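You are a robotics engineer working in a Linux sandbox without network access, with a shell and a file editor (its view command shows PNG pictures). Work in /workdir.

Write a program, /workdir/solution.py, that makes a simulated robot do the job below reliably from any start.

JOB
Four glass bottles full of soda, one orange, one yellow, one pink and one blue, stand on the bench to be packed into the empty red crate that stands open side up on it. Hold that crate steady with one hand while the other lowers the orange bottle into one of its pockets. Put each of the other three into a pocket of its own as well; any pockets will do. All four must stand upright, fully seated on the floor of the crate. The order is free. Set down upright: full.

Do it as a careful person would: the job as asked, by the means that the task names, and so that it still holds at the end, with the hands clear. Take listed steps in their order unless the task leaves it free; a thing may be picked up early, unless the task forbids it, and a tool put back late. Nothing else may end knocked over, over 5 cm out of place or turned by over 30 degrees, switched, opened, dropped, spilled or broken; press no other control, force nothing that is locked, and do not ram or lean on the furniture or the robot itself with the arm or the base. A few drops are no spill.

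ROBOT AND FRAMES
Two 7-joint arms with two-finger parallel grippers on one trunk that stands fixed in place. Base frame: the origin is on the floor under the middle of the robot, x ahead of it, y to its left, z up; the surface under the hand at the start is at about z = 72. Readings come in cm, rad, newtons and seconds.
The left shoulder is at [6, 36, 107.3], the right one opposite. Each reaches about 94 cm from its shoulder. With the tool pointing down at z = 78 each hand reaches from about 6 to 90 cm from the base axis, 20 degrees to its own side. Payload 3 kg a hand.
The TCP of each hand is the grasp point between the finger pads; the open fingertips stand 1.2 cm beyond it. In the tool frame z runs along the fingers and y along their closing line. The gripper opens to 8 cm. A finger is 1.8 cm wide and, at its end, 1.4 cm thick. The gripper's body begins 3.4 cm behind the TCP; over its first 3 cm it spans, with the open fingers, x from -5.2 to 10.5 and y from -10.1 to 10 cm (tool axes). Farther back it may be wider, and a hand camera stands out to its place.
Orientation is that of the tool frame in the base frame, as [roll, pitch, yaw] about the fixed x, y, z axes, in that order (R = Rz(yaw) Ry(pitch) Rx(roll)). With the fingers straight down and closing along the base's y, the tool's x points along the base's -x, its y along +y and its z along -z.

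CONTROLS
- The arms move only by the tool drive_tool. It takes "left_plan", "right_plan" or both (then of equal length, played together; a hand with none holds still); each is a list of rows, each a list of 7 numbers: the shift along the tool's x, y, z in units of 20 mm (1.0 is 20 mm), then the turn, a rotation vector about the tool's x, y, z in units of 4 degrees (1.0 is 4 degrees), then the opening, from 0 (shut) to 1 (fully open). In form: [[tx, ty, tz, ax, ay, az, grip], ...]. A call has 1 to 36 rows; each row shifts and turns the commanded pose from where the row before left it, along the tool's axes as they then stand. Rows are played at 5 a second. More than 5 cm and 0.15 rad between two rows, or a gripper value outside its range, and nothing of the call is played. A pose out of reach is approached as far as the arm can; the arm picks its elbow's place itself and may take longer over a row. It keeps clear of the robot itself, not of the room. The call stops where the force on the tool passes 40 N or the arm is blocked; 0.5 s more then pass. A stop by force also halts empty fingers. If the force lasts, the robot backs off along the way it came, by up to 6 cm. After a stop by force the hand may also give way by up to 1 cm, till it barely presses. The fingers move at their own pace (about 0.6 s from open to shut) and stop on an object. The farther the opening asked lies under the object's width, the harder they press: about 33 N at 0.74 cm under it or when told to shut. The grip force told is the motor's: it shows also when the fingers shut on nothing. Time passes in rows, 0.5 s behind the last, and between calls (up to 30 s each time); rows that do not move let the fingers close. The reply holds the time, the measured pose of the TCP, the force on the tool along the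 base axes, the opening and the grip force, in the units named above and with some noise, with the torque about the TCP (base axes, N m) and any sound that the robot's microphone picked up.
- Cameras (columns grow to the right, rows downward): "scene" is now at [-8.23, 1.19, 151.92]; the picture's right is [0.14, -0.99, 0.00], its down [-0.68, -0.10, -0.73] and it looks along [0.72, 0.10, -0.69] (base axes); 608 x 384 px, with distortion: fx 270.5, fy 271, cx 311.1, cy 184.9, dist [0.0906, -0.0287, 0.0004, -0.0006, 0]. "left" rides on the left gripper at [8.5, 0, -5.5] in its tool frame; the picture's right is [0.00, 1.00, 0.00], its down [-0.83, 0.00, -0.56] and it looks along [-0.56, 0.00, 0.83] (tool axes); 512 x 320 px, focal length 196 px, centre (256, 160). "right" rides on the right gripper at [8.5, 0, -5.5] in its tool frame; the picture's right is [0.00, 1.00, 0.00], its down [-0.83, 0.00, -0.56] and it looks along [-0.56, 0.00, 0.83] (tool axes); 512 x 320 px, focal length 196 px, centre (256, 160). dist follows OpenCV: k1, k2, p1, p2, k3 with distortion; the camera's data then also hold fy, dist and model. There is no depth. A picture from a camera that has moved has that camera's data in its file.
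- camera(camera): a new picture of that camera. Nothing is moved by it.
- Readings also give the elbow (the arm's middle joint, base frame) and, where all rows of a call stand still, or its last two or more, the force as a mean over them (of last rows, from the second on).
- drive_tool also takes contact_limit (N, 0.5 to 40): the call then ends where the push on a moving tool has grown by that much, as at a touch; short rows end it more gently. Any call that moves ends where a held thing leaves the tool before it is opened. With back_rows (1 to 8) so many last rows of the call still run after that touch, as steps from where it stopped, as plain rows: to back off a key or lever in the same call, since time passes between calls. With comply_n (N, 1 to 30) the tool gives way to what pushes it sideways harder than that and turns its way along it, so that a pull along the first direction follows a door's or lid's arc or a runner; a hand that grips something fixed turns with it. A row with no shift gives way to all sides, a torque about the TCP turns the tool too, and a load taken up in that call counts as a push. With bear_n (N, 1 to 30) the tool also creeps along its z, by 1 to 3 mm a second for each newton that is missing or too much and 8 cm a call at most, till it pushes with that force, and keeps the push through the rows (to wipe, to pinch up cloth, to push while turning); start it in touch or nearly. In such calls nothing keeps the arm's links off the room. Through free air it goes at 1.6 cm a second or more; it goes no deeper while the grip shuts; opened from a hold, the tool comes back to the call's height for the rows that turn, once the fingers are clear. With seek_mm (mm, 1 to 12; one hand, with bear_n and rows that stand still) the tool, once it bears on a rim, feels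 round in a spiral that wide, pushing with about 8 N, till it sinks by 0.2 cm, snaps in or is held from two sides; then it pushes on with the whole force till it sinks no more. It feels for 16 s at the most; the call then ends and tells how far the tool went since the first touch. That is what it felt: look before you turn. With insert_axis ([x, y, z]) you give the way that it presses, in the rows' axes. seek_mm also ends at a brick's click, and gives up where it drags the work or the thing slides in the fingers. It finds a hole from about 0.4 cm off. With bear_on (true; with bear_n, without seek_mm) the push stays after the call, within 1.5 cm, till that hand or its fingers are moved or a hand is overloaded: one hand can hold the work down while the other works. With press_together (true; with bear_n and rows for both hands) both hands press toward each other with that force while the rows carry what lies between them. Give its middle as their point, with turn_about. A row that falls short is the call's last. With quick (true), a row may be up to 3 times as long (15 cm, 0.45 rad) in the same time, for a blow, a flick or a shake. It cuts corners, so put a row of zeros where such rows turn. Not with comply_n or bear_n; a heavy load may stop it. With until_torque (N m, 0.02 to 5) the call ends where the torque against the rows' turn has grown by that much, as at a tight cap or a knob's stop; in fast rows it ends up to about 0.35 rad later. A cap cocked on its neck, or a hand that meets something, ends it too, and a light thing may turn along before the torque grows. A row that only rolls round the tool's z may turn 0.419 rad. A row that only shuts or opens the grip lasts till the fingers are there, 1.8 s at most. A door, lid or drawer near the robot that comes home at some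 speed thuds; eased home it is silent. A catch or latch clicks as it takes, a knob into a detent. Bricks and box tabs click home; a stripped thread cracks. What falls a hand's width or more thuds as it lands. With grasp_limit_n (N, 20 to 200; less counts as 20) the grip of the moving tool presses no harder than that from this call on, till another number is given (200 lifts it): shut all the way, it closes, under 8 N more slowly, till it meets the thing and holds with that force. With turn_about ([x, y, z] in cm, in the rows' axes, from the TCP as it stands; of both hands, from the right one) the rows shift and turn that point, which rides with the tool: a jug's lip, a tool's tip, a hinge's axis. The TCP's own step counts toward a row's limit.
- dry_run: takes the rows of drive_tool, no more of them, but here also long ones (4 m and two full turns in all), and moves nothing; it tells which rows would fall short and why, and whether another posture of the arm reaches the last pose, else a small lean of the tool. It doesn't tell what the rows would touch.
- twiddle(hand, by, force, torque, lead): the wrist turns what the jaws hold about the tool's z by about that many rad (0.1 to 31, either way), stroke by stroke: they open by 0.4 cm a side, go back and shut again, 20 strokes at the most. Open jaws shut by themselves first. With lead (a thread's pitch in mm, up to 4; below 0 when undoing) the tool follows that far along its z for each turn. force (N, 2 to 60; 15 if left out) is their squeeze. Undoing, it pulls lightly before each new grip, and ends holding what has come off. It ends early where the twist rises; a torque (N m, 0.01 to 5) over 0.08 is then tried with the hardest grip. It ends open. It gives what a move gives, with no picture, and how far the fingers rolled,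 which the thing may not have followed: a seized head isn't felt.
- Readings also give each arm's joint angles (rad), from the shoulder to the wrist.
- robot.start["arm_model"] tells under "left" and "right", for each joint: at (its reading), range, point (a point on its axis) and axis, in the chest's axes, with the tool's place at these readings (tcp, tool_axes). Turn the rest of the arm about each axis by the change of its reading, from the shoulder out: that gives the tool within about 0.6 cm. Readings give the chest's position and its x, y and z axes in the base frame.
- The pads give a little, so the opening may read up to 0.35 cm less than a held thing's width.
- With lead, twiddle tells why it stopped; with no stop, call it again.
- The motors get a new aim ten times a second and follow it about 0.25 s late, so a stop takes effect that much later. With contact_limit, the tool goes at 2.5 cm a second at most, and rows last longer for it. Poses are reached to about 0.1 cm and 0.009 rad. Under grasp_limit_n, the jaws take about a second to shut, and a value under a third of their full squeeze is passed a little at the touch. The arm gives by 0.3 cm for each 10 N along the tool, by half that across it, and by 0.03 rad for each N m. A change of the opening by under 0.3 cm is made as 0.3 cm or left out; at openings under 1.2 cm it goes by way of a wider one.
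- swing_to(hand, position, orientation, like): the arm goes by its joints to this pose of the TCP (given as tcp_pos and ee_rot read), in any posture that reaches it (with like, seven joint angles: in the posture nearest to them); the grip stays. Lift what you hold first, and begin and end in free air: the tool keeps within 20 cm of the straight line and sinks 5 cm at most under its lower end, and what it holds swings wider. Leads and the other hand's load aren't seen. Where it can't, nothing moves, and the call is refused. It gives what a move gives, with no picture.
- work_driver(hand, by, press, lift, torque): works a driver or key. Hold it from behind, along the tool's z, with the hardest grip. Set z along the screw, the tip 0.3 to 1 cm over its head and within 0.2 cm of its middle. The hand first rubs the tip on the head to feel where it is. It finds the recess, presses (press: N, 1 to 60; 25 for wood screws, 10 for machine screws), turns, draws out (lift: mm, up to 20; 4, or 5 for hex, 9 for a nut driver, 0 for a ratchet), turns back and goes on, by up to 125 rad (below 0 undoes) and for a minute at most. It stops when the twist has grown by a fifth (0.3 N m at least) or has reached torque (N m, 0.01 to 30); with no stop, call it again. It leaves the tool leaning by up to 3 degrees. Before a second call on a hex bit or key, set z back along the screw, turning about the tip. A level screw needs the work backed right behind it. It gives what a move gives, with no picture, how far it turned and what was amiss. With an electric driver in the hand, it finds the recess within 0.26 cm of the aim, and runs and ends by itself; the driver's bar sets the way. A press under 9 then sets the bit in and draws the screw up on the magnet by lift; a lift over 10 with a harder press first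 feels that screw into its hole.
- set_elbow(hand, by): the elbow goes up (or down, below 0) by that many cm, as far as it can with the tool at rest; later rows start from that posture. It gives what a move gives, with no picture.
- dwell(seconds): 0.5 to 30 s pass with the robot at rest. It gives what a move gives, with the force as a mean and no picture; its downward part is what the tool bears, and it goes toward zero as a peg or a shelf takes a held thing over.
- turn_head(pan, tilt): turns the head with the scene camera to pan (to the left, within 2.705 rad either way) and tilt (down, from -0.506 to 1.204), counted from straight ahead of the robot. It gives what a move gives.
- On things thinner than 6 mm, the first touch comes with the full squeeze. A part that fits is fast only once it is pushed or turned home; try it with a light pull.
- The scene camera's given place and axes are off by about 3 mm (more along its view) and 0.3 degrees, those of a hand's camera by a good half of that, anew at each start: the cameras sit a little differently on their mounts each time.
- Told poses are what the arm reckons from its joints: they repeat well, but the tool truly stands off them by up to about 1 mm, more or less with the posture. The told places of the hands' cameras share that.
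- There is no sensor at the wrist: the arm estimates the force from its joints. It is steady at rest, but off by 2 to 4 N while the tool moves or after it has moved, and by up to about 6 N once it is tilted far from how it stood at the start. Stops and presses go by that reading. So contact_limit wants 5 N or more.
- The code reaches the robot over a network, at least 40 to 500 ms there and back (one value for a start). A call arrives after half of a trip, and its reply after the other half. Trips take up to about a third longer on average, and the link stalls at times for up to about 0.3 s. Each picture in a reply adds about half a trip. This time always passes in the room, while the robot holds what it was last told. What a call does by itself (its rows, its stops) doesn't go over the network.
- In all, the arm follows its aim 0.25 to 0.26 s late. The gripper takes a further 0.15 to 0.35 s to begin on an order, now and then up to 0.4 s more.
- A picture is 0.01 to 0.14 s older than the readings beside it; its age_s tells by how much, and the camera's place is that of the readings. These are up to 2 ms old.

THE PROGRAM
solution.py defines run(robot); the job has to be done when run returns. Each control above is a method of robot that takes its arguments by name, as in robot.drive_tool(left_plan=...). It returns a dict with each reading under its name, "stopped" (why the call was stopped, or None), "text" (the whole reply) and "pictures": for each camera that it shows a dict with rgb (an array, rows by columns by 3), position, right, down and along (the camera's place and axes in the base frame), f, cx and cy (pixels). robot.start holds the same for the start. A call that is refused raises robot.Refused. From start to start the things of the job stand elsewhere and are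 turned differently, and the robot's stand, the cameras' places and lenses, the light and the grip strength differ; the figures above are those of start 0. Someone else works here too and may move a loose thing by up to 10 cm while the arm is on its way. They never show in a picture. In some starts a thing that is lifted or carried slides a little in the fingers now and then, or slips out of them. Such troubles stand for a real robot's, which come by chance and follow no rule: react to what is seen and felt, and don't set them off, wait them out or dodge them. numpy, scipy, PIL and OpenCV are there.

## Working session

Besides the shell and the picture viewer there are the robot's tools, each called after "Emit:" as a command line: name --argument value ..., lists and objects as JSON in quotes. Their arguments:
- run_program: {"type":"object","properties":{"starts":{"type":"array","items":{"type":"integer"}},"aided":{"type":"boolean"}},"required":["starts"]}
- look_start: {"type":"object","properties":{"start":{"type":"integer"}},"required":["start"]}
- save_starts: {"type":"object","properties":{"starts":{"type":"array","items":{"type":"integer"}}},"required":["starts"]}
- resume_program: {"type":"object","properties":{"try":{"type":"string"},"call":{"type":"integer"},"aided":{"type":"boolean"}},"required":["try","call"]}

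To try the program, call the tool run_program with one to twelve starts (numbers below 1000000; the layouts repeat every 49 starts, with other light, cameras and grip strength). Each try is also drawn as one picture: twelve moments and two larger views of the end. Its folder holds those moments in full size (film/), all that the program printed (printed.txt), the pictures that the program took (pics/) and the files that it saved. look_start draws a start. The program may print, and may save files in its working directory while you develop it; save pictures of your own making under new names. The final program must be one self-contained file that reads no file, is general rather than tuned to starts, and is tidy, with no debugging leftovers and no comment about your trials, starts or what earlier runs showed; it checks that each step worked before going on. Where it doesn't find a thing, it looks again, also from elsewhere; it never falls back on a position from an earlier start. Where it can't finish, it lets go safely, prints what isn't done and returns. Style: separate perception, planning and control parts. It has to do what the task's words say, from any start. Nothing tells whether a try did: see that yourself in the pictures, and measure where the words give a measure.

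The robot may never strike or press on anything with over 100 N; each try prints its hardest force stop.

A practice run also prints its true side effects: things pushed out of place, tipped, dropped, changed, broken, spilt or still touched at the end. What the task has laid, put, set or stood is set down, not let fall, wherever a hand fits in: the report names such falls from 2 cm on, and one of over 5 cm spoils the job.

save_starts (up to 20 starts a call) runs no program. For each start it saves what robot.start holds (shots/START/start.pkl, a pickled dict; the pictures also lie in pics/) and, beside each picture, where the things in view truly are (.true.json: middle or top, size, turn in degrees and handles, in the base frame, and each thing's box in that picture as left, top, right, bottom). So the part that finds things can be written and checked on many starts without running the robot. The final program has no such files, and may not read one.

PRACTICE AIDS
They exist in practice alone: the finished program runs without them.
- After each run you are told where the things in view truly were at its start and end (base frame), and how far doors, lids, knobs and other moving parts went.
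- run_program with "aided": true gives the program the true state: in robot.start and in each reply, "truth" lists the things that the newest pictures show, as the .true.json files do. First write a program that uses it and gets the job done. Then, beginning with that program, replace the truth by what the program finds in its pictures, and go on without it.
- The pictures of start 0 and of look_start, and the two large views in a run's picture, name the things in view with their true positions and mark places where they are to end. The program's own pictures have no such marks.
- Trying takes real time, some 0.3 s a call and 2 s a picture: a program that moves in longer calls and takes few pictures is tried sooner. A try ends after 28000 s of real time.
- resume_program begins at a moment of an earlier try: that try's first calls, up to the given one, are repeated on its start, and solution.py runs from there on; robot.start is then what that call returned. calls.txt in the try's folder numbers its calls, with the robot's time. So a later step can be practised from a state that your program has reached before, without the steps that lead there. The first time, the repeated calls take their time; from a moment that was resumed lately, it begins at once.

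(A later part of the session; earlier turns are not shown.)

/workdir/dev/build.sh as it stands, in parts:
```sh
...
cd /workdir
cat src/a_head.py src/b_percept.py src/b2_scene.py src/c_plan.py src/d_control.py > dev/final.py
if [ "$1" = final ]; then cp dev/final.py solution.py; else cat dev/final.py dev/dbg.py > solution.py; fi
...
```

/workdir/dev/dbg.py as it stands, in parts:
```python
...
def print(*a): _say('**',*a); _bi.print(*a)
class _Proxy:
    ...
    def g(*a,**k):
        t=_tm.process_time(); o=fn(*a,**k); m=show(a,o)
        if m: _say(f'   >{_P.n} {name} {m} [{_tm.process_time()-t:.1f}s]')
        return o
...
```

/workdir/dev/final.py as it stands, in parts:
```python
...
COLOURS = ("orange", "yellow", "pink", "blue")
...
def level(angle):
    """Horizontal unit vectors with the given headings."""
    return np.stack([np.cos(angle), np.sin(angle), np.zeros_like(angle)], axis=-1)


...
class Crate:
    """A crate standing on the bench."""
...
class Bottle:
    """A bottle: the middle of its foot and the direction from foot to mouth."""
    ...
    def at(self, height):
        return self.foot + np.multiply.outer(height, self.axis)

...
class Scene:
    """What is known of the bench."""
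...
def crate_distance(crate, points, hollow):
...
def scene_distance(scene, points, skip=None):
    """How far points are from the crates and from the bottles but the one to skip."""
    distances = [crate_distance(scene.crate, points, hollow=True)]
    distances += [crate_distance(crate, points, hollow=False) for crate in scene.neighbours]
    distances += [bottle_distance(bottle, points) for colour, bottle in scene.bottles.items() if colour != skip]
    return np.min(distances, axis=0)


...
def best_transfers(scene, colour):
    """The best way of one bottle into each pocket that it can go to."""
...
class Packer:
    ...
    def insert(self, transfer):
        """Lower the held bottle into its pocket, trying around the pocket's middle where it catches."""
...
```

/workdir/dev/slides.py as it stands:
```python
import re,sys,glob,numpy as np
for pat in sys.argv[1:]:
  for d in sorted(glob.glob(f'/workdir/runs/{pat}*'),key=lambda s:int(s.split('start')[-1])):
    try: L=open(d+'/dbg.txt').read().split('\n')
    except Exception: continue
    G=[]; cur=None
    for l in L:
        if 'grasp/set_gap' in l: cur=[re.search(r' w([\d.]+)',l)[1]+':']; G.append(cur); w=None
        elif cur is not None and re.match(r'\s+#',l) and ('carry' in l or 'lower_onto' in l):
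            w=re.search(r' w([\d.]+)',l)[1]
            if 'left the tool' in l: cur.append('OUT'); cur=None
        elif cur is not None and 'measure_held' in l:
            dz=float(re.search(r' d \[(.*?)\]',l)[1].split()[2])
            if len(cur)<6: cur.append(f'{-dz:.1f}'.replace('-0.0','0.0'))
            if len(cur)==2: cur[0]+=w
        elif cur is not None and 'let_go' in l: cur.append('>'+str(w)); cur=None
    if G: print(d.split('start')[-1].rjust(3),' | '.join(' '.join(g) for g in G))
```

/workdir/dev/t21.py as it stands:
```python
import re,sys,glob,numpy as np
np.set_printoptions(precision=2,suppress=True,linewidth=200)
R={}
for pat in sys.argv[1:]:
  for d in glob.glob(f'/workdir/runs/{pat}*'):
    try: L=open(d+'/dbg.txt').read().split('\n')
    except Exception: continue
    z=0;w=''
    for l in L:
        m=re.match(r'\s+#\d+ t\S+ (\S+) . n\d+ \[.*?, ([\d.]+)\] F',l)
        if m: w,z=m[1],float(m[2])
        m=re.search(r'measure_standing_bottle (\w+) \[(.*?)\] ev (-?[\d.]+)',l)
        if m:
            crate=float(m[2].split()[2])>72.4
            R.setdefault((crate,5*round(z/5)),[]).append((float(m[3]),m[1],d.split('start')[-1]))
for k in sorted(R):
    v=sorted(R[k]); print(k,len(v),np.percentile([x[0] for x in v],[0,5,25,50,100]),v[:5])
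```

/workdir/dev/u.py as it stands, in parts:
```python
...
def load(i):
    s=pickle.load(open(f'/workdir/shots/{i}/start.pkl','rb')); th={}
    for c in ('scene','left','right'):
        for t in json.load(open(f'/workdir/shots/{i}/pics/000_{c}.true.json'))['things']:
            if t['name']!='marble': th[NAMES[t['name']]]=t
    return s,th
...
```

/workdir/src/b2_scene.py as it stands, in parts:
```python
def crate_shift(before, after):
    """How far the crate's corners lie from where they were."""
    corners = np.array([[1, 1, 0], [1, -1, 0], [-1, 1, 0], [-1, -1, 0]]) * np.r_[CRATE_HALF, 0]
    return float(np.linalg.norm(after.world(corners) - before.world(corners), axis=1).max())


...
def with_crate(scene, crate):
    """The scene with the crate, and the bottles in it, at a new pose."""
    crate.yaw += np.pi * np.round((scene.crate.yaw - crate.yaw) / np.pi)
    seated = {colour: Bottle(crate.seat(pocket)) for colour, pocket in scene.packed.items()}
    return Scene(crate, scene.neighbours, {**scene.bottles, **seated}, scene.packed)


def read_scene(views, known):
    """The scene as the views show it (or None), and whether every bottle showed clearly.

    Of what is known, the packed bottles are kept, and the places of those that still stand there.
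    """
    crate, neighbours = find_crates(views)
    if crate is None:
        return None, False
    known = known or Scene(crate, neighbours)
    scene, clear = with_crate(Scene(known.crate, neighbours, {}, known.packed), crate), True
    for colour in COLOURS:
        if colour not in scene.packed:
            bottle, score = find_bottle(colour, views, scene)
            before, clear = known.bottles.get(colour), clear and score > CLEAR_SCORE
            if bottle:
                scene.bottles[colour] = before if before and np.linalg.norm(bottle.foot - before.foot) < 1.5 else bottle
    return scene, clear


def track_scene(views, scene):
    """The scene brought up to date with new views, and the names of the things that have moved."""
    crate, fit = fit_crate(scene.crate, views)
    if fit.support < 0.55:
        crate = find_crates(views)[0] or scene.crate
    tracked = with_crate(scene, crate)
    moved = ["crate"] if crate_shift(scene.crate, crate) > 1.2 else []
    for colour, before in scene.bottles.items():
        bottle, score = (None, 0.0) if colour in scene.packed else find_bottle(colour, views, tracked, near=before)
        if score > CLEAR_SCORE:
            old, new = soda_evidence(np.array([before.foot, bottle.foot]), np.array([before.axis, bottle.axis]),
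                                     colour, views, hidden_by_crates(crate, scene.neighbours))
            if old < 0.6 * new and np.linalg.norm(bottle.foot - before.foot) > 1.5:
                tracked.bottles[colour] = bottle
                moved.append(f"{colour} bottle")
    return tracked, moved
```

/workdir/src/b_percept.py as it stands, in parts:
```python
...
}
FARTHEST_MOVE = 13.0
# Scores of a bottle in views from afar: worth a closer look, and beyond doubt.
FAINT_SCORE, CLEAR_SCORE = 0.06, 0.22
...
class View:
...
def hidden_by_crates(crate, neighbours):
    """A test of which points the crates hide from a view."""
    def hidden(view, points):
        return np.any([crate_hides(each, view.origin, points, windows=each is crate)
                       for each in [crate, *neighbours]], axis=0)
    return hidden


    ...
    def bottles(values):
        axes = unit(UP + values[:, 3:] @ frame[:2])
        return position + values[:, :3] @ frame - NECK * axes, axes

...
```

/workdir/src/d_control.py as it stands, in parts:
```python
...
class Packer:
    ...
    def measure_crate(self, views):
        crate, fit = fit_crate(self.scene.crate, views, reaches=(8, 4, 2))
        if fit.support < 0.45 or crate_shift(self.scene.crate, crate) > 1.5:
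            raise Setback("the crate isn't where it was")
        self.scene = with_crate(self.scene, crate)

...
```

Emit:
run_program --starts '[14,15,19,22,24,25,26,27]'

```text
start 14: the program ran to its end; ended at 414 s after 205 calls; force stops 0; side effects: none; picture: runs/010_start14/film.png
truly, at the start (base frame, cm): spare crate middle [67.3, -0.8, 89.5], turned 94.0 degrees; full orange soda middle [53.0, 28.0, 83.4], turned -90.0 degrees; full lemon soda middle [71.9, 34.4, 83.4], turned 145.0 degrees; full rose soda middle [53.0, -33.0, 83.4], turned -90.0 degrees; full blueberry soda middle [56.4, -41.6, 83.4], turned -6.0 degrees
truly, at the end (base frame, cm): spare crate middle [67.2, -0.9, 89.5], turned 93.0 degrees; full orange soda middle [70.7, 2.9, 84.2], turned -34.0 degrees; full lemon soda middle [63.3, 2.4, 84.2], turned 138.0 degrees; full rose soda middle [64.2, -4.2, 84.2], turned -97.0 degrees; full blueberry soda middle [71.3, -11.1, 84.2], turned -5.0 degrees
truly, parts that move: marble slides from 0 (shut) to 53 (open) mm: 53 at the start, 53 to 53 on the way, 53 at the end
The orange bottle stands in pocket (2, 2).
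The yellow bottle stands in pocket (2, 1).
The pink bottle stands in pocket (3, 1).
Setback: the blue bottle slid in the jaws.
The blue bottle stands in pocket (4, 2).
All four are packed.

start 15: the program ran to its end; ended at 448 s after 213 calls; force stops 0; side effects: none; picture: runs/010_start15/film.png
truly, at the start (base frame, cm): spare crate middle [49.7, 7.9, 89.5], turned -3.0 degrees; full orange soda middle [53.1, 45.1, 83.4], turned 108.0 degrees; full lemon soda middle [68.5, 30.2, 83.4], turned -6.0 degrees; full rose soda middle [44.0, -35.6, 83.4], turned -178.0 degrees; full blueberry soda middle [49.0, -49.8, 83.4], turned -22.0 degrees
truly, at the end (base frame, cm): spare crate middle [49.7, 7.8, 89.5], turned -3.0 degrees; full orange soda middle [39.4, 12.0, 84.2], turned 3.0 degrees; full lemon soda middle [46.2, 4.7, 84.2], turned 0.0 degrees; full rose soda middle [46.5, 11.8, 84.2], turned -167.0 degrees; full blueberry soda middle [60.4, 10.7, 84.2], turned -21.0 degrees; seat pad middle [61.0, 75.3, 107.3], its own corners [[53.9, 96.4, 107.3], [43.7, 63.0, 107.5], [67.4, 54.9, 107.3], [77.6, 88.3, 107.4]], 100% lying open
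truly, parts that move: marble slides from 0 (shut) to 53 (open) mm: 53 at the start, 53 to 53 on the way, 53 at the end
The orange bottle stands in pocket (1, 2).
The yellow bottle stands in pocket (2, 1).
The pink bottle stands in pocket (2, 2).
Setback: the blue bottle slid in the jaws.
The blue bottle stands in pocket (4, 2).
All four are packed.

start 19: the program ran to its end; ended at 472 s after 199 calls; force stops 0; side effects: none; picture: runs/010_start19/film.png
truly, at the start (base frame, cm): spare crate middle [65.5, 7.0, 89.5], turned -88.0 degrees; full orange soda middle [60.1, 38.7, 83.4], turned 165.0 degrees; full lemon soda middle [73.1, 48.4, 83.4], turned -89.0 degrees; full rose soda middle [58.6, -30.6, 83.4], turned 90.0 degrees; full blueberry soda middle [68.8, -26.9, 83.4], turned 112.0 degrees
truly, at the end (base frame, cm): spare crate middle [65.5, 6.9, 89.5], turned -88.0 degrees; full orange soda middle [62.2, 10.2, 84.2], turned 155.0 degrees; full lemon soda middle [68.8, 10.4, 84.2], turned -105.0 degrees; full rose soda middle [69.0, 3.4, 84.2], turned 89.0 degrees; full blueberry soda middle [62.3, -3.4, 84.2], turned 117.0 degrees
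truly, parts that move: marble slides from 0 (shut) to 53 (open) mm: 53 at the start, 53 to 53 on the way, 53 at the end
The orange bottle stands in pocket (2, 1).
The yellow bottle stands in pocket (2, 2).
The pink bottle stands in pocket (3, 2).
Setback: the blue bottle slid in the jaws.
The blue bottle stands in pocket (4, 1).
All four are packed.

start 22: the program ran to its end; ended at 544 s after 221 calls; force stops 0; side effects: none; picture: runs/010_start22/film.png
truly, at the start (base frame, cm): spare crate middle [58.6, -6.0, 89.5], turned 86.0 degrees; full orange soda middle [60.8, 33.8, 83.4], turned -176.0 degrees; full lemon soda middle [46.7, 36.9, 83.4], turned -75.0 degrees; full rose soda middle [37.4, -24.1, 83.4], turned -89.0 degrees; full blueberry soda middle [45.3, -45.0, 83.4], turned 150.0 degrees; marble middle [37.4, -24.1, 92.3], slid to 5.3 (shut 0.0, open 5.3)
truly, at the end (base frame, cm): spare crate middle [58.6, -5.9, 89.5], turned 86.0 degrees; full orange soda middle [55.6, 4.7, 84.2], turned -178.0 degrees; full lemon soda middle [62.3, -3.1, 84.2], turned -76.0 degrees; full rose soda middle [54.3, -15.9, 84.2], turned 137.0 degrees; full blueberry soda middle [55.0, -9.5, 84.2], turned 150.0 degrees; seat pad middle [66.0, 70.3, 107.3], its own corners [[58.9, 91.4, 107.3], [48.7, 58.0, 107.5], [72.4, 49.9, 107.3], [82.6, 83.3, 107.4]], 100% lying open
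truly, parts that move: marble slides from 0 (shut) to 53 (open) mm: 53 at the start, 53 to 53 on the way, 53 at the end
The orange bottle stands in pocket (4, 2).
The yellow bottle stands in pocket (3, 1).
Setback: there is no room for the hand at the pink bottle.
Setback: there is no room for the hand at the pink bottle.
The pink bottle stands in pocket (1, 2).
The blue bottle stands in pocket (2, 2).
All four are packed.

start 24: the program ran to its end; ended at 371 s after 175 calls; force stops 0; side effects: none; picture: runs/010_start24/film.png
truly, at the start (base frame, cm): spare crate middle [58.5, 6.2, 89.5], turned 176.0 degrees; full orange soda middle [57.3, 43.9, 83.4], turned 11.0 degrees; full lemon soda middle [78.9, 29.0, 83.4], turned 168.0 degrees; full rose soda middle [51.1, -28.6, 83.4], turned -98.0 degrees; full blueberry soda middle [48.1, -43.0, 83.4], turned 3.0 degrees; marble middle [51.1, -28.6, 92.3], slid to 5.3 (shut 0.0, open 5.3)
truly, at the end (base frame, cm): spare crate middle [58.5, 6.1, 89.5], turned 176.0 degrees; full orange soda middle [48.5, 10.3, 84.2], turned 24.0 degrees; full lemon soda middle [55.0, 3.2, 84.2], turned 167.0 degrees; full rose soda middle [55.6, 9.7, 84.2], turned -95.0 degrees; full blueberry soda middle [62.3, 9.3, 84.2], turned 13.0 degrees
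truly, parts that move: marble slides from 0 (shut) to 53 (open) mm: 53 at the start, 53 to 53 on the way, 53 at the end
The orange bottle stands in pocket (1, 2).
The yellow bottle stands in pocket (2, 1).
The pink bottle stands in pocket (2, 2).
The blue bottle stands in pocket (3, 2).
All four are packed.

start 25: the program ran to its end; ended at 463 s after 225 calls; force stops 0; side effects: none; picture: runs/010_start25/film.png
truly, at the start (base frame, cm): spare crate middle [59.0, -2.0, 89.5], turned -90.0 degrees; full orange soda middle [43.0, 28.0, 83.4], turned -90.0 degrees; full lemon soda middle [51.1, 34.9, 83.4], turned 138.0 degrees; full rose soda middle [43.0, -33.0, 83.4], turned -90.0 degrees; full blueberry soda middle [53.5, -32.8, 83.4], turned 94.0 degrees
truly, at the end (base frame, cm): spare crate middle [59.0, -2.0, 89.5], turned -90.0 degrees; full orange soda middle [62.5, 1.7, 84.2], turned -38.0 degrees; full lemon soda middle [55.9, 8.8, 84.2], turned 136.0 degrees; full rose soda middle [55.7, -5.6, 84.2], turned -97.0 degrees; full blueberry soda middle [62.3, -12.5, 84.2], turned -9.0 degrees; seat pad middle [66.0, 70.3, 107.3], its own corners [[58.9, 91.4, 107.3], [48.7, 58.0, 107.5], [72.4, 49.9, 107.3], [82.6, 83.3, 107.4]], 100% lying open
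truly, parts that move: marble slides from 0 (shut) to 53 (open) mm: 53 at the start, 53 to 53 on the way, 53 at the end
The orange bottle stands in pocket (2, 2).
Setback: the crate isn't where it was.
The yellow bottle stands in pocket (1, 1).
Setback: the crate isn't where it was.
The pink bottle stands in pocket (3, 1).
Setback: the right hand didn't get through: stopped in row 9 (right hand): the held thing left the tool; the commanded pose is now the measured one.
The blue bottle stands in pocket (4, 2).
All four are packed.

start 26: the program ran to its end; ended at 378 s after 190 calls; force stops 0; side effects: none; picture: runs/010_start26/film.png
truly, at the start (base frame, cm): spare crate middle [59.0, 3.0, 89.5], turned -90.0 degrees; full orange soda middle [38.7, 21.7, 83.4], turned 65.0 degrees; full lemon soda middle [64.1, 30.4, 83.4], turned 88.0 degrees; full rose soda middle [55.2, -26.3, 83.4], turned -87.0 degrees; full blueberry soda middle [52.2, -43.8, 83.4], turned -22.0 degrees; marble middle [38.7, 21.7, 92.3], slid to 5.3 (shut 0.0, open 5.3)
truly, at the end (base frame, cm): spare crate middle [58.8, 2.9, 89.5], turned -90.0 degrees; full orange soda middle [55.5, 6.3, 84.2], turned -70.0 degrees; full lemon soda middle [55.8, -7.6, 84.2], turned 52.0 degrees; full rose soda middle [62.4, 13.1, 84.2], turned -139.0 degrees; full blueberry soda middle [62.5, -0.4, 84.2], turned -24.0 degrees
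truly, parts that move: marble slides from 0 (shut) to 53 (open) mm: 53 at the start, 53 to 53 on the way, 53 at the end
The orange bottle stands in pocket (2, 1).
The yellow bottle stands in pocket (4, 1).
The pink bottle stands in pocket (1, 2).
The blue bottle stands in pocket (3, 2).
All four are packed.

start 27: the program ran to its end; ended at 352 s after 176 calls; force stops 0; side effects: none; picture: runs/010_start27/film.png
truly, at the start (base frame, cm): spare crate middle [69.0, 8.0, 89.5], turned -90.0 degrees; full orange soda middle [46.8, 27.9, 83.4], turned -65.0 degrees; full lemon soda middle [69.0, 38.0, 83.4], turned -90.0 degrees; full rose soda middle [54.3, -37.3, 83.4], turned 44.0 degrees; full blueberry soda middle [69.0, -23.0, 83.4], turned -90.0 degrees
truly, at the end (base frame, cm): spare crate middle [68.9, 8.0, 89.5], turned -90.0 degrees; full orange soda middle [72.3, 11.5, 84.2], turned -72.0 degrees; full lemon soda middle [72.7, 4.9, 84.2], turned -32.0 degrees; full rose soda middle [65.2, -2.2, 84.2], turned 45.0 degrees; full blueberry soda middle [72.3, -2.5, 84.2], turned 166.0 degrees
truly, parts that move: marble slides from 0 (shut) to 53 (open) mm: 53 at the start, 53 to 53 on the way, 53 at the end
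The orange bottle stands in pocket (2, 2).
The yellow bottle stands in pocket (3, 2).
The pink bottle stands in pocket (4, 1).
The blue bottle stands in pocket (4, 2).
All four are packed.
```

```bash
cd /workdir; python3 dev/slides.py 010; python3 dev/sum.py 010 | cut -c1-190; python3 dev/t21.py 010
```

```text
== 010_start14 minw 3.35 min held ev 1.6 min crate sup 0.67 catches 0
169 ** Setback: the blue bottle slid in the jaws.
== 010_start15 minw 3.37 min held ev 1.02 min crate sup 0.71 catches 0
184 ** Setback: the blue bottle slid in the jaws.
== 010_start19 minw 3.35 min held ev 1.29 min crate sup 0.72 catches 0
165 ** Setback: the blue bottle slid in the jaws.
== 010_start22 minw 3.53 min held ev 1.4 min crate sup 0.54 catches 2
122 ** Setback: there is no room for the hand at the pink bottle.
142 ** Setback: there is no room for the hand at the pink bottle.
== 010_start24 minw 3.36 min held ev 1.12 min crate sup 0.73 catches 2
== 010_start25 minw 3.38 min held ev 0.82 min crate sup 0.63 catches 0
75 ** Setback: the crate isn't where it was.
130 ** Setback: the crate isn't where it was.
188 #176 t366.6 pack/lift/follow r n10 [53.56, -32.9, 97.28] F[-0.7, 0.0, -0.9] w0.0 g18.4 q7 -1.049 stopped in row 9 (right hand): the held thing left the tool; the commanded pose is now th
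189 ** Setback: the right hand didn't get through: stopped in row 9 (right hand): the held thing left the tool; the commanded pose is now the measured one.
== 010_start26 minw 3.36 min held ev 1.28 min crate sup 0.53 catches 5
== 010_start27 minw 3.49 min held ev 1.14 min crate sup 0.76 catches 2
(False, 90) 26 [1.28 1.31 1.52 1.67 2.27] [(1.28, 'orange', '15'), (1.31, 'blue', '15'), (1.33, 'orange', '22'), (1.35, 'pink', '15'), (1.35, 'yellow', '25')]
(False, 95) 10 [1.21 1.26 1.42 1.77 2.11] [(1.21, 'orange', '24'), (1.32, 'blue', '15'), (1.38, 'pink', '24'), (1.53, 'yellow', '24'), (1.76, 'orange', '25')]
(False, 100) 38 [1.32 1.46 1.7  1.94 2.38] [(1.32, 'orange', '22'), (1.38, 'orange', '15'), (1.47, 'blue', '15'), (1.48, 'pink', '24'), (1.5, 'yellow', '19')]
(False, 105) 8 [0.88 0.92 1.04 1.35 1.78] [(0.88, 'orange', '22'), (0.99, 'orange', '24'), (1.05, 'orange', '15'), (1.25, 'orange', '27'), (1.45, 'orange', '25')]
(False, 115) 30 [1.   1.1  1.31 1.53 1.83] [(1.0, 'pink', '15'), (1.06, 'pink', '24'), (1.15, 'yellow', '19'), (1.16, 'blue', '15'), (1.2, 'pink', '27')]
(True, 100) 32 [0.87 1.06 1.36 1.58 2.11] [(0.87, 'pink', '15'), (1.04, 'orange', '24'), (1.08, 'pink', '24'), (1.14, 'orange', '15'), (1.2, 'blue', '15')]Traceback (most recent call last):
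  File "/workdir/dev/slides.py", line 15, in <module>
    if len(cur)==2: cur[0]+=w
                    ^^^^^^^^^
TypeError: can only concatenate str (not "NoneType") to str
```

```bash
cd /workdir && grep -n -B7 "crate isn't" runs/010_start25/dbg.txt | grep -v find_bottle | cut -c1-150; grep -n "plan_packing\|standing_bottle pink\|find_bottle pink\|no room" runs/010_start22/dbg.txt | cut -c1-200
```

```text
69-  #61 t149.3 pack/set_gap l n1 [42.06, 45.98, 134.06] F[-0.6, -1.3, -0.6] w6.39 g0.0 q7 -0.131  
70-  #62 t152.1 pack/travel/follow l n11 [51.11, 34.45, 115.93] F[-0.8, -0.6, -0.1] w6.39 g0.1 q7 -0.641  
71-  #63 t152.9 pack/travel/follow l n1 [50.95, 34.26, 116.02] F[0.2, -0.6, 0.6] w6.39 g0.1 q7 -0.646  
72-   >66 fit_crate 58.82 -2.74 -89.9 sup 0.72 sp [0.06 0.06] [0.1s]
76:** Setback: the crate isn't where it was.
--
124-  #111 t247.0 pack/release/rise/follow l n11 [55.79, 8.96, 116.07] F[0.1, -0.1, -0.3] w5.18 g0.1 q7 -0.262  
125-  #112 t251.0 pack/go_to_lookout/follow l n17 [42.03, 46.04, 134.03] F[-1.8, -1.8, -0.7] w5.18 g0.0 q7 -0.122  
126-  #113 t252.2 pack/set_gap r n1 [42.14, -46.07, 134.05] F[0.4, -0.6, 1.3] w6.39 g0.1 q7 -0.195  
127-  #114 t255.0 pack/travel/follow r n11 [42.96, -33.57, 115.99] F[-0.2, -1.8, 1.1] w6.39 g0.1 q7 -0.642  
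128-   >117 fit_crate 58.95 -2.75 -89.7 sup 0.76 sp [0.06 0.07] [0.1s]
131:** Setback: the crate isn't where it was.
8:   >10 find_bottle pink [ 37.11 -24.06  72.  ] 0.55 [0.2s]
10:   >10 plan_packing |orange left c2.5 (4, 2) h134>132 l-6 |yellow left c1.7 (3, 1) h163>162 l0 |pink right c11.9 (4, 1) h174>222 l6 |blue right c1.7 (2, 1) h191>192 l0 [23.0s]
17:   >16 find_bottle pink [ 36.99 -23.97  72.  ] 0.73 [0.1s]
25:   >22 find_bottle pink [ 36.86 -24.15  72.  ] 0.60 [0.1s]
46:   >43 find_bottle pink [ 36.87 -24.12  72.  ] 0.43 [0.0s]
81:   >74 find_bottle pink [ 36.92 -23.97  72.  ] 0.73 [0.0s]
98:   >91 find_bottle pink [ 37.05 -24.01  72.  ] 0.56 [0.1s]
118:   >108 find_bottle pink [ 37.18 -24.12  72.  ] 0.56 [0.1s]
120:   >109 measure_standing_bottle pink [ 36.98 -24.06  72.  ] ev 1.63 [0.1s]
122:   >111 measure_standing_bottle pink [ 37.28 -24.13  72.  ] ev 1.92 [0.1s]
123:** Setback: there is no room for the hand at the pink bottle.
129:   >121 find_bottle pink [ 36.96 -24.07  72.  ] 0.68 [0.2s]
131:   >121 plan_packing |pink right c12.6 (1, 1) h174>132 l6 |blue right c2.4 (2, 2) h220>222 l-6 [6.2s]
137:   >128 find_bottle pink [ 37.61 -24.35  72.  ] 0.61 [0.1s]
139:   >129 measure_standing_bottle pink [ 36.93 -24.01  72.  ] ev 1.64 [0.1s]
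142:   >132 measure_standing_bottle pink [ 37.23 -23.96  72.  ] ev 1.88 [0.1s]
143:** Setback: there is no room for the hand at the pink bottle.
152:   >148 find_bottle pink [ 37.07 -24.04  72.  ] 0.75 [0.2s]
154:   >148 plan_packing |pink left c9.2 (1, 2) h174>41 l18 |blue right c2.4 (2, 2) h220>221 l-6 [5.2s]
159:   >154 find_bottle pink [ 37.12 -24.03  72.  ] 0.72 [0.0s]
161:   >155 measure_standing_bottle pink [ 37.68 -24.16  72.  ] ev 1.53 [0.1s]
164:   >158 measure_standing_bottle pink [ 37.48 -24.18  72.  ] ev 1.94 [0.1s]
167:   >161 measure_standing_bottle pink [ 37.66 -24.03  72.  ] ev 1.57 [0.0s]
190:   >183 measure_standing_bottle pink [ 54.23 -15.82  72.8 ] ev 1.98 [0.0s]
```

```bash
cd /workdir && python3 - <<'E'
import re
s=open('dev/slides.py').read()
s=s.replace("('carry' in l or 'lower_onto' in l)","('carry' in l or 'lower_onto' in l or 'lift' in l)").replace("if len(cur)<6","if len(cur)<8")
s=s.replace("cur.append('>'+str(w))","cur.append('>'+str(w))").replace("cur=[re.search(r' w([\\d.]+)',l)[1]+':']","cur=[re.search(r' g([\\d.]+)',l)[1].split('.')[0]+'N '+re.search(r' w([\\d.]+)',l)[1]+':']")
open('dev/slides.py','w').write(s)
E
python3 dev/slides.py 010; for r in 26 27 22 24; do echo == $r; grep "lower_onto.*stopped" runs/010_start$r/dbg.txt | awk '{print $1,$5,$6,$7,$8,$9,$10,$11}' ; done
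```

```text
 14 20N 3.59:3.48 0.1 0.0 0.1 0.0 0.1 0.0 >3.48 | 20N 3.6:3.5 0.0 0.2 0.8 0.8 0.9 0.8 >3.35 | 19N 3.68:3.68 -0.1 0.3 0.5 0.8 0.6 0.5 >3.37 | 19N 3.71:3.5 1.9 1.8 >5.19 | 19N 3.58:3.56 0.0 0.1 0.1 0.8 0.7 0.6 >3.37
 15 33N 3.71:3.71 -0.3 -0.2 -0.1 -0.1 0.0 0.0 >3.71 | 33N 3.71:3.71 -0.1 -0.1 0.4 0.4 0.4 0.4 >3.6 | 33N 3.64:3.64 0.1 0.2 0.3 0.8 0.8 0.8 >3.37 | 33N 3.71:3.5 2.1 2.1 >5.2 | 33N 3.64:3.64 0.3 0.4 0.3 0.2 0.3 -0.3 >3.64
 19 39N 3.55:3.5 0.3 0.3 0.9 0.9 0.9 1.0 >3.35 | 39N 3.57:3.49 0.3 0.9 0.8 0.9 0.9 0.2 >3.35 | 39N 3.54:3.54 0.1 0.0 0.0 0.1 0.5 0.5 >3.42 | 39N 3.62:3.37 2.2 2.2 >5.17 | 39N 3.6:3.6 0.1 0.1 0.1 0.3 0.3 0.2 >3.49
 22 41N 3.67:3.67 0.1 0.1 0.1 0.2 0.5 0.0 0.1 >3.67 | 40N 3.67:3.67 0.2 0.2 0.1 0.2 0.1 0.2 >3.67 | 41N 3.67:3.67 0.1 0.1 0.1 0.0 0.2 0.1 >3.67 | 41N 3.57:3.57 -0.4 -0.4 -0.4 -0.4 -0.4 -0.3 >3.53
 24 41N 3.57:3.5 0.1 0.1 0.5 0.4 0.5 0.1 0.5 >3.39 | 40N 3.53:3.53 0.1 0.1 0.1 0.1 0.0 0.6 >3.36 | 40N 3.5:3.5 0.1 0.1 0.1 0.9 0.8 0.9 >3.36 | 41N 3.6:3.6 0.1 0.1 0.1 0.1 0.1 0.3 >3.46
 25 24N 3.6:3.56 -0.1 -0.1 -0.1 0.0 -0.1 0.8 >3.5 | 24N 3.6:3.6 -0.5 0.0 0.0 0.6 0.4 -0.3 >3.38 | 25N 3.66:3.66 -0.1 -0.1 0.1 0.1 0.1 0.1 >3.53 | 24N 3.56: OUT | 25N 3.63:3.56 0.1 0.1 0.1 0.1 0.6 0.6 >3.38
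 26 41N 3.6:3.6 -0.1 -0.1 -0.1 -0.1 -0.1 -0.1 >3.6 | 40N 3.57:3.57 -0.1 -0.1 -0.1 -0.1 0.4 0.5 0.5 >3.36 | 40N 3.6:3.6 0.1 0.0 -0.1 0.0 0.0 -0.4 >3.57 | 40N 3.68:3.68 -0.1 0.0 0.0 0.0 0.1 1.0 >3.6
 27 28N 3.64:3.64 0.0 0.0 0.1 0.1 0.2 0.1 >3.49 | 27N 3.69:3.69 0.0 0.0 0.0 -0.1 0.0 0.0 >3.67 | 28N 3.54:3.5 0.1 0.1 0.0 0.1 0.1 0.1 0.1 >3.49 | 28N 3.66:3.66 0.0 0.1 0.1 0.2 0.2 0.2 >3.58
== 26
#51 n16 [55.52, 6.58, 93.36] F[0.0, -0.3, -7.1]
#90 n35 [55.51, -7.23, 103.42] F[0.3, 1.1, -6.6]
#94 n20 [55.2, -7.68, 103.37] F[1.0, -0.3, -6.5]
#98 n20 [55.92, -6.71, 103.43] F[0.1, -1.1, -7.0]
#102 n20 [55.96, -7.6, 103.44] F[0.3, 0.7, -7.8]
#106 n20 [55.13, -6.87, 103.42] F[0.6, 0.0, -6.3]
#111 n16 [55.67, -7.94, 94.07] F[-0.5, 1.0, -6.8]
#148 n15 [62.11, 13.31, 93.35] F[-1.9, 2.2, -5.2]
#184 n16 [62.22, 0.01, 93.58] F[-0.3, -0.1, -5.5]
== 27
#52 n15 [72.37, 11.53, 93.51] F[-1.0, 1.5, -4.9]
#90 n15 [72.45, 4.87, 93.38] F[-1.9, 1.6, -4.4]
#124 n35 [65.32, -2.48, 103.06] F[-0.7, -2.1, -4.1]
#128 n20 [65.71, -2.07, 103.1] F[0.5, -0.9, -4.7]
#133 n15 [64.93, -2.76, 93.52] F[-0.2, -1.7, -4.7]
#170 n15 [72.18, -2.35, 93.42] F[-0.8, -0.5, -4.1]
== 22
#50 n35 [56.11, 4.2, 102.88] F[-1.8, 1.7, -5.6]
#54 n20 [56.38, 3.95, 102.97] F[-2.4, 1.3, -4.3]
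#59 n15 [55.66, 4.67, 93.26] F[-1.9, 0.6, -4.4]
#97 n16 [62.5, -2.96, 93.35] F[-1.6, 1.1, -4.6]
#179 n15 [54.24, -15.72, 93.37] F[-1.6, 0.5, -5.9]
#214 n15 [54.96, -9.55, 93.34] F[0.3, -1.3, -6.0]
== 24
#50 n35 [48.76, 10.08, 103.51] F[0.2, -0.1, -5.1]
#54 n21 [49.11, 9.58, 103.52] F[-0.5, 1.1, -3.1]
#59 n16 [48.43, 10.44, 93.9] F[0.0, 0.7, -5.3]
#97 n15 [55.02, 2.67, 93.95] F[1.8, -0.6, -4.4]
#133 n16 [55.39, 9.73, 94.13] F[-0.7, -1.2, -3.9]
#169 n16 [62.13, 9.36, 93.54] F[0.8, -0.5, -4.2]
```

```bash
cd /workdir && python3 - <<'E'
def sub(path, old, new):
    s=open(path).read(); assert s.count(old)==1,(path,old,s.count(old)); open(path,'w').write(s.replace(old,new))
S='src/b2_scene.py'; D='src/d_control.py'
sub(S,'''    tracked = with_crate(scene, crate)
    moved = ["crate"] if crate_shift(scene.crate, crate) > 1.2 else []
''','''    moved = ["crate"] if crate_shift(scene.crate, crate) > LEAST_MOVE else []
    tracked = with_crate(scene, crate if moved else scene.crate)
''')
sub(S,"hidden_by_crates(crate, scene.neighbours))\n            if old < 0.6 * new and np.linalg.norm(bottle.foot - before.foot) > 1.5:","hidden_by_crates(crate, scene.neighbours))\n            if old < 0.6 * new and np.linalg.norm(bottle.foot - before.foot) > LEAST_MOVE:")
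sub(S,"scene.bottles[colour] = before if before and np.linalg.norm(bottle.foot - before.foot) < 1.5 else bottle","stayed = before and np.linalg.norm(bottle.foot - before.foot) < LEAST_MOVE\n                scene.bottles[colour] = before if stayed else bottle")
sub('src/b_percept.py',"FARTHEST_MOVE = 13.0\n","# The least move that views from afar can tell, and the farthest that is looked for.\nLEAST_MOVE, FARTHEST_MOVE = 1.6, 13.0\n")
sub(D,"crate_shift(self.scene.crate, crate) > 1.5:","crate_shift(self.scene.crate, crate) > LEAST_MOVE + 0.6:")
E
dev/build.sh; cat dev/t5.py; python3 -c "
import pickle; d=pickle.load(open('/workdir/dev/crates.pkl','rb')); print(type(d), list(d.items())[:2] if isinstance(d,dict) else d[:2])"
```

```text
1453 solution.py
import sys,time; from u import *
exec(open('src/a_head.py').read()+open('src/b_percept.py').read()+open('src/c_plan.py').read())
W=pickle.load(open('dev/crates.pkl','rb'))
D=np.degrees
for i in map(int,sys.argv[1:]):
    s,th=load(i); t0=time.time()
    sc=Scene(Crate(*W[i][0]),[Crate(*w) for w in W[i][1:]],{n:Bottle(np.array([*th[n]['centre'][:2],72.])) for n in COLOURS})
    o=f'{i} '
    pl=plan_packing(sc,COLOURS)
    for t in pl:
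        o+=f"|{t.colour[0]}{t.hand[0]} c{t.cost:.1f} {t.pocket[0]}{t.pocket[1]} h{D(t.grasp[3]):.0f}>{D(t.seat[3]):.0f} l{D(t.grasp[4]):.0f} {clearance(sc,t.hand,t.grasp,BOTTLE_GAP,t.colour):.1f} {clearance(sc,t.hand,t.seat,RELEASE_GAP,t.colour):.1f} "
        if t.hold is not None: o+=f"H{np.round(sc.crate.local(t.hold[:3])[:2]).astype(int).tolist()} h{D(t.hold[3]):.0f} l{D(t.hold[4]):.0f} g{arm_gap(t.hand,route(t.hand,t.grasp,t.seat,CARRY_HEIGHT),t.hold[None])[0]:.1f}"
    print(o,'' if len(pl)==4 else 'MISSING',f'{time.time()-t0:.0f}s',flush=True)
<class 'dict'> [(0, [(np.float64(59.517823118250796), np.float64(7.938231994530421), np.float64(0.02194497619351016)), (np.float64(93.33713451446222), np.float64(-59.67516869929857), np.float64(-0.2926939453287236)), (np.float64(71.3714260709868), np.float64(75.23320576044041), np.float64(1.2776624212951226))]), (1, [(np.float64(69.14940264456659), np.float64(-2.1030903680931443), np.float64(-1.5751565226424948)), (np.float64(98.35943735740183), np.float64(-64.7143305621345), np.float64(-0.28608050749877045)), (np.float64(75.97055219624475), np.float64(69.75244622503988), np.float64(1.2728438771255517))])]
```

```bash
cd /workdir && cat > dev/t22.py <<'E'
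import sys,time; sys.path.insert(0,'/workdir/dev'); from u import *
exec(open('/workdir/dev/final.py').read())
W=pickle.load(open('/workdir/dev/crates.pkl','rb'))
np.set_printoptions(precision=1,suppress=True,linewidth=200)
def case(seed):
    rng=np.random.default_rng(seed); i=seed%49; s,th=load(i)
    while True:
        sc=Scene(Crate(*W[i][0]),[Crate(*w) for w in W[i][1:]],{n:Bottle(np.array([*th[n]['centre'][:2],72.])) for n in COLOURS})
        what=rng.choice([*COLOURS,'crate']); d=rng.uniform(5,10)*level(rng.uniform(0,6.28))
        if what=='crate': sc.crate=Crate(sc.crate.x+d[0],sc.crate.y+d[1],sc.crate.yaw+rng.uniform(-.2,.2))
        else: sc.bottles[what]=Bottle(sc.bottles[what].foot+d)
        room={c:float(min(crate_distance(sc.crate,b.at(3.),False)+.4,scene_distance(sc,b.at(3.)[None],c)[0]))-2.9 for c,b in sc.bottles.items()}
        if min(room.values())>1.0 and min(b.foot[0] for b in sc.bottles.values())>30: return sc,what,room
if __name__=='__main__':
    n=bad=0
    for seed in range(int(sys.argv[1]),int(sys.argv[2])):
        sc,what,room=case(seed)
        for c in (COLOURS if what=='crate' else [what]):
            n+=1
            if not best_transfers(sc,c):
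                bad+=1; print(seed,what,c,sc.bottles[c].foot[:2],f'room {room[c]:.1f} crate {sc.crate.x:.0f},{sc.crate.y:.0f},{np.degrees(sc.crate.yaw):.0f}',flush=True)
    print('done',bad,'of',n)
E
export OMP_NUM_THREADS=1 OPENBLAS_NUM_THREADS=1; (timeout 560 python3 dev/t22.py 0 49 > /tmp/a.txt &  timeout 560 python3 dev/t22.py 49 98 > /tmp/b.txt; wait); cat /tmp/a.txt /tmp/b.txt
```

```text
done 0 of 79
86 crate blue [ 86.1 -32.7] room 4.3 crate 55,-6,-73
done 1 of 76
```

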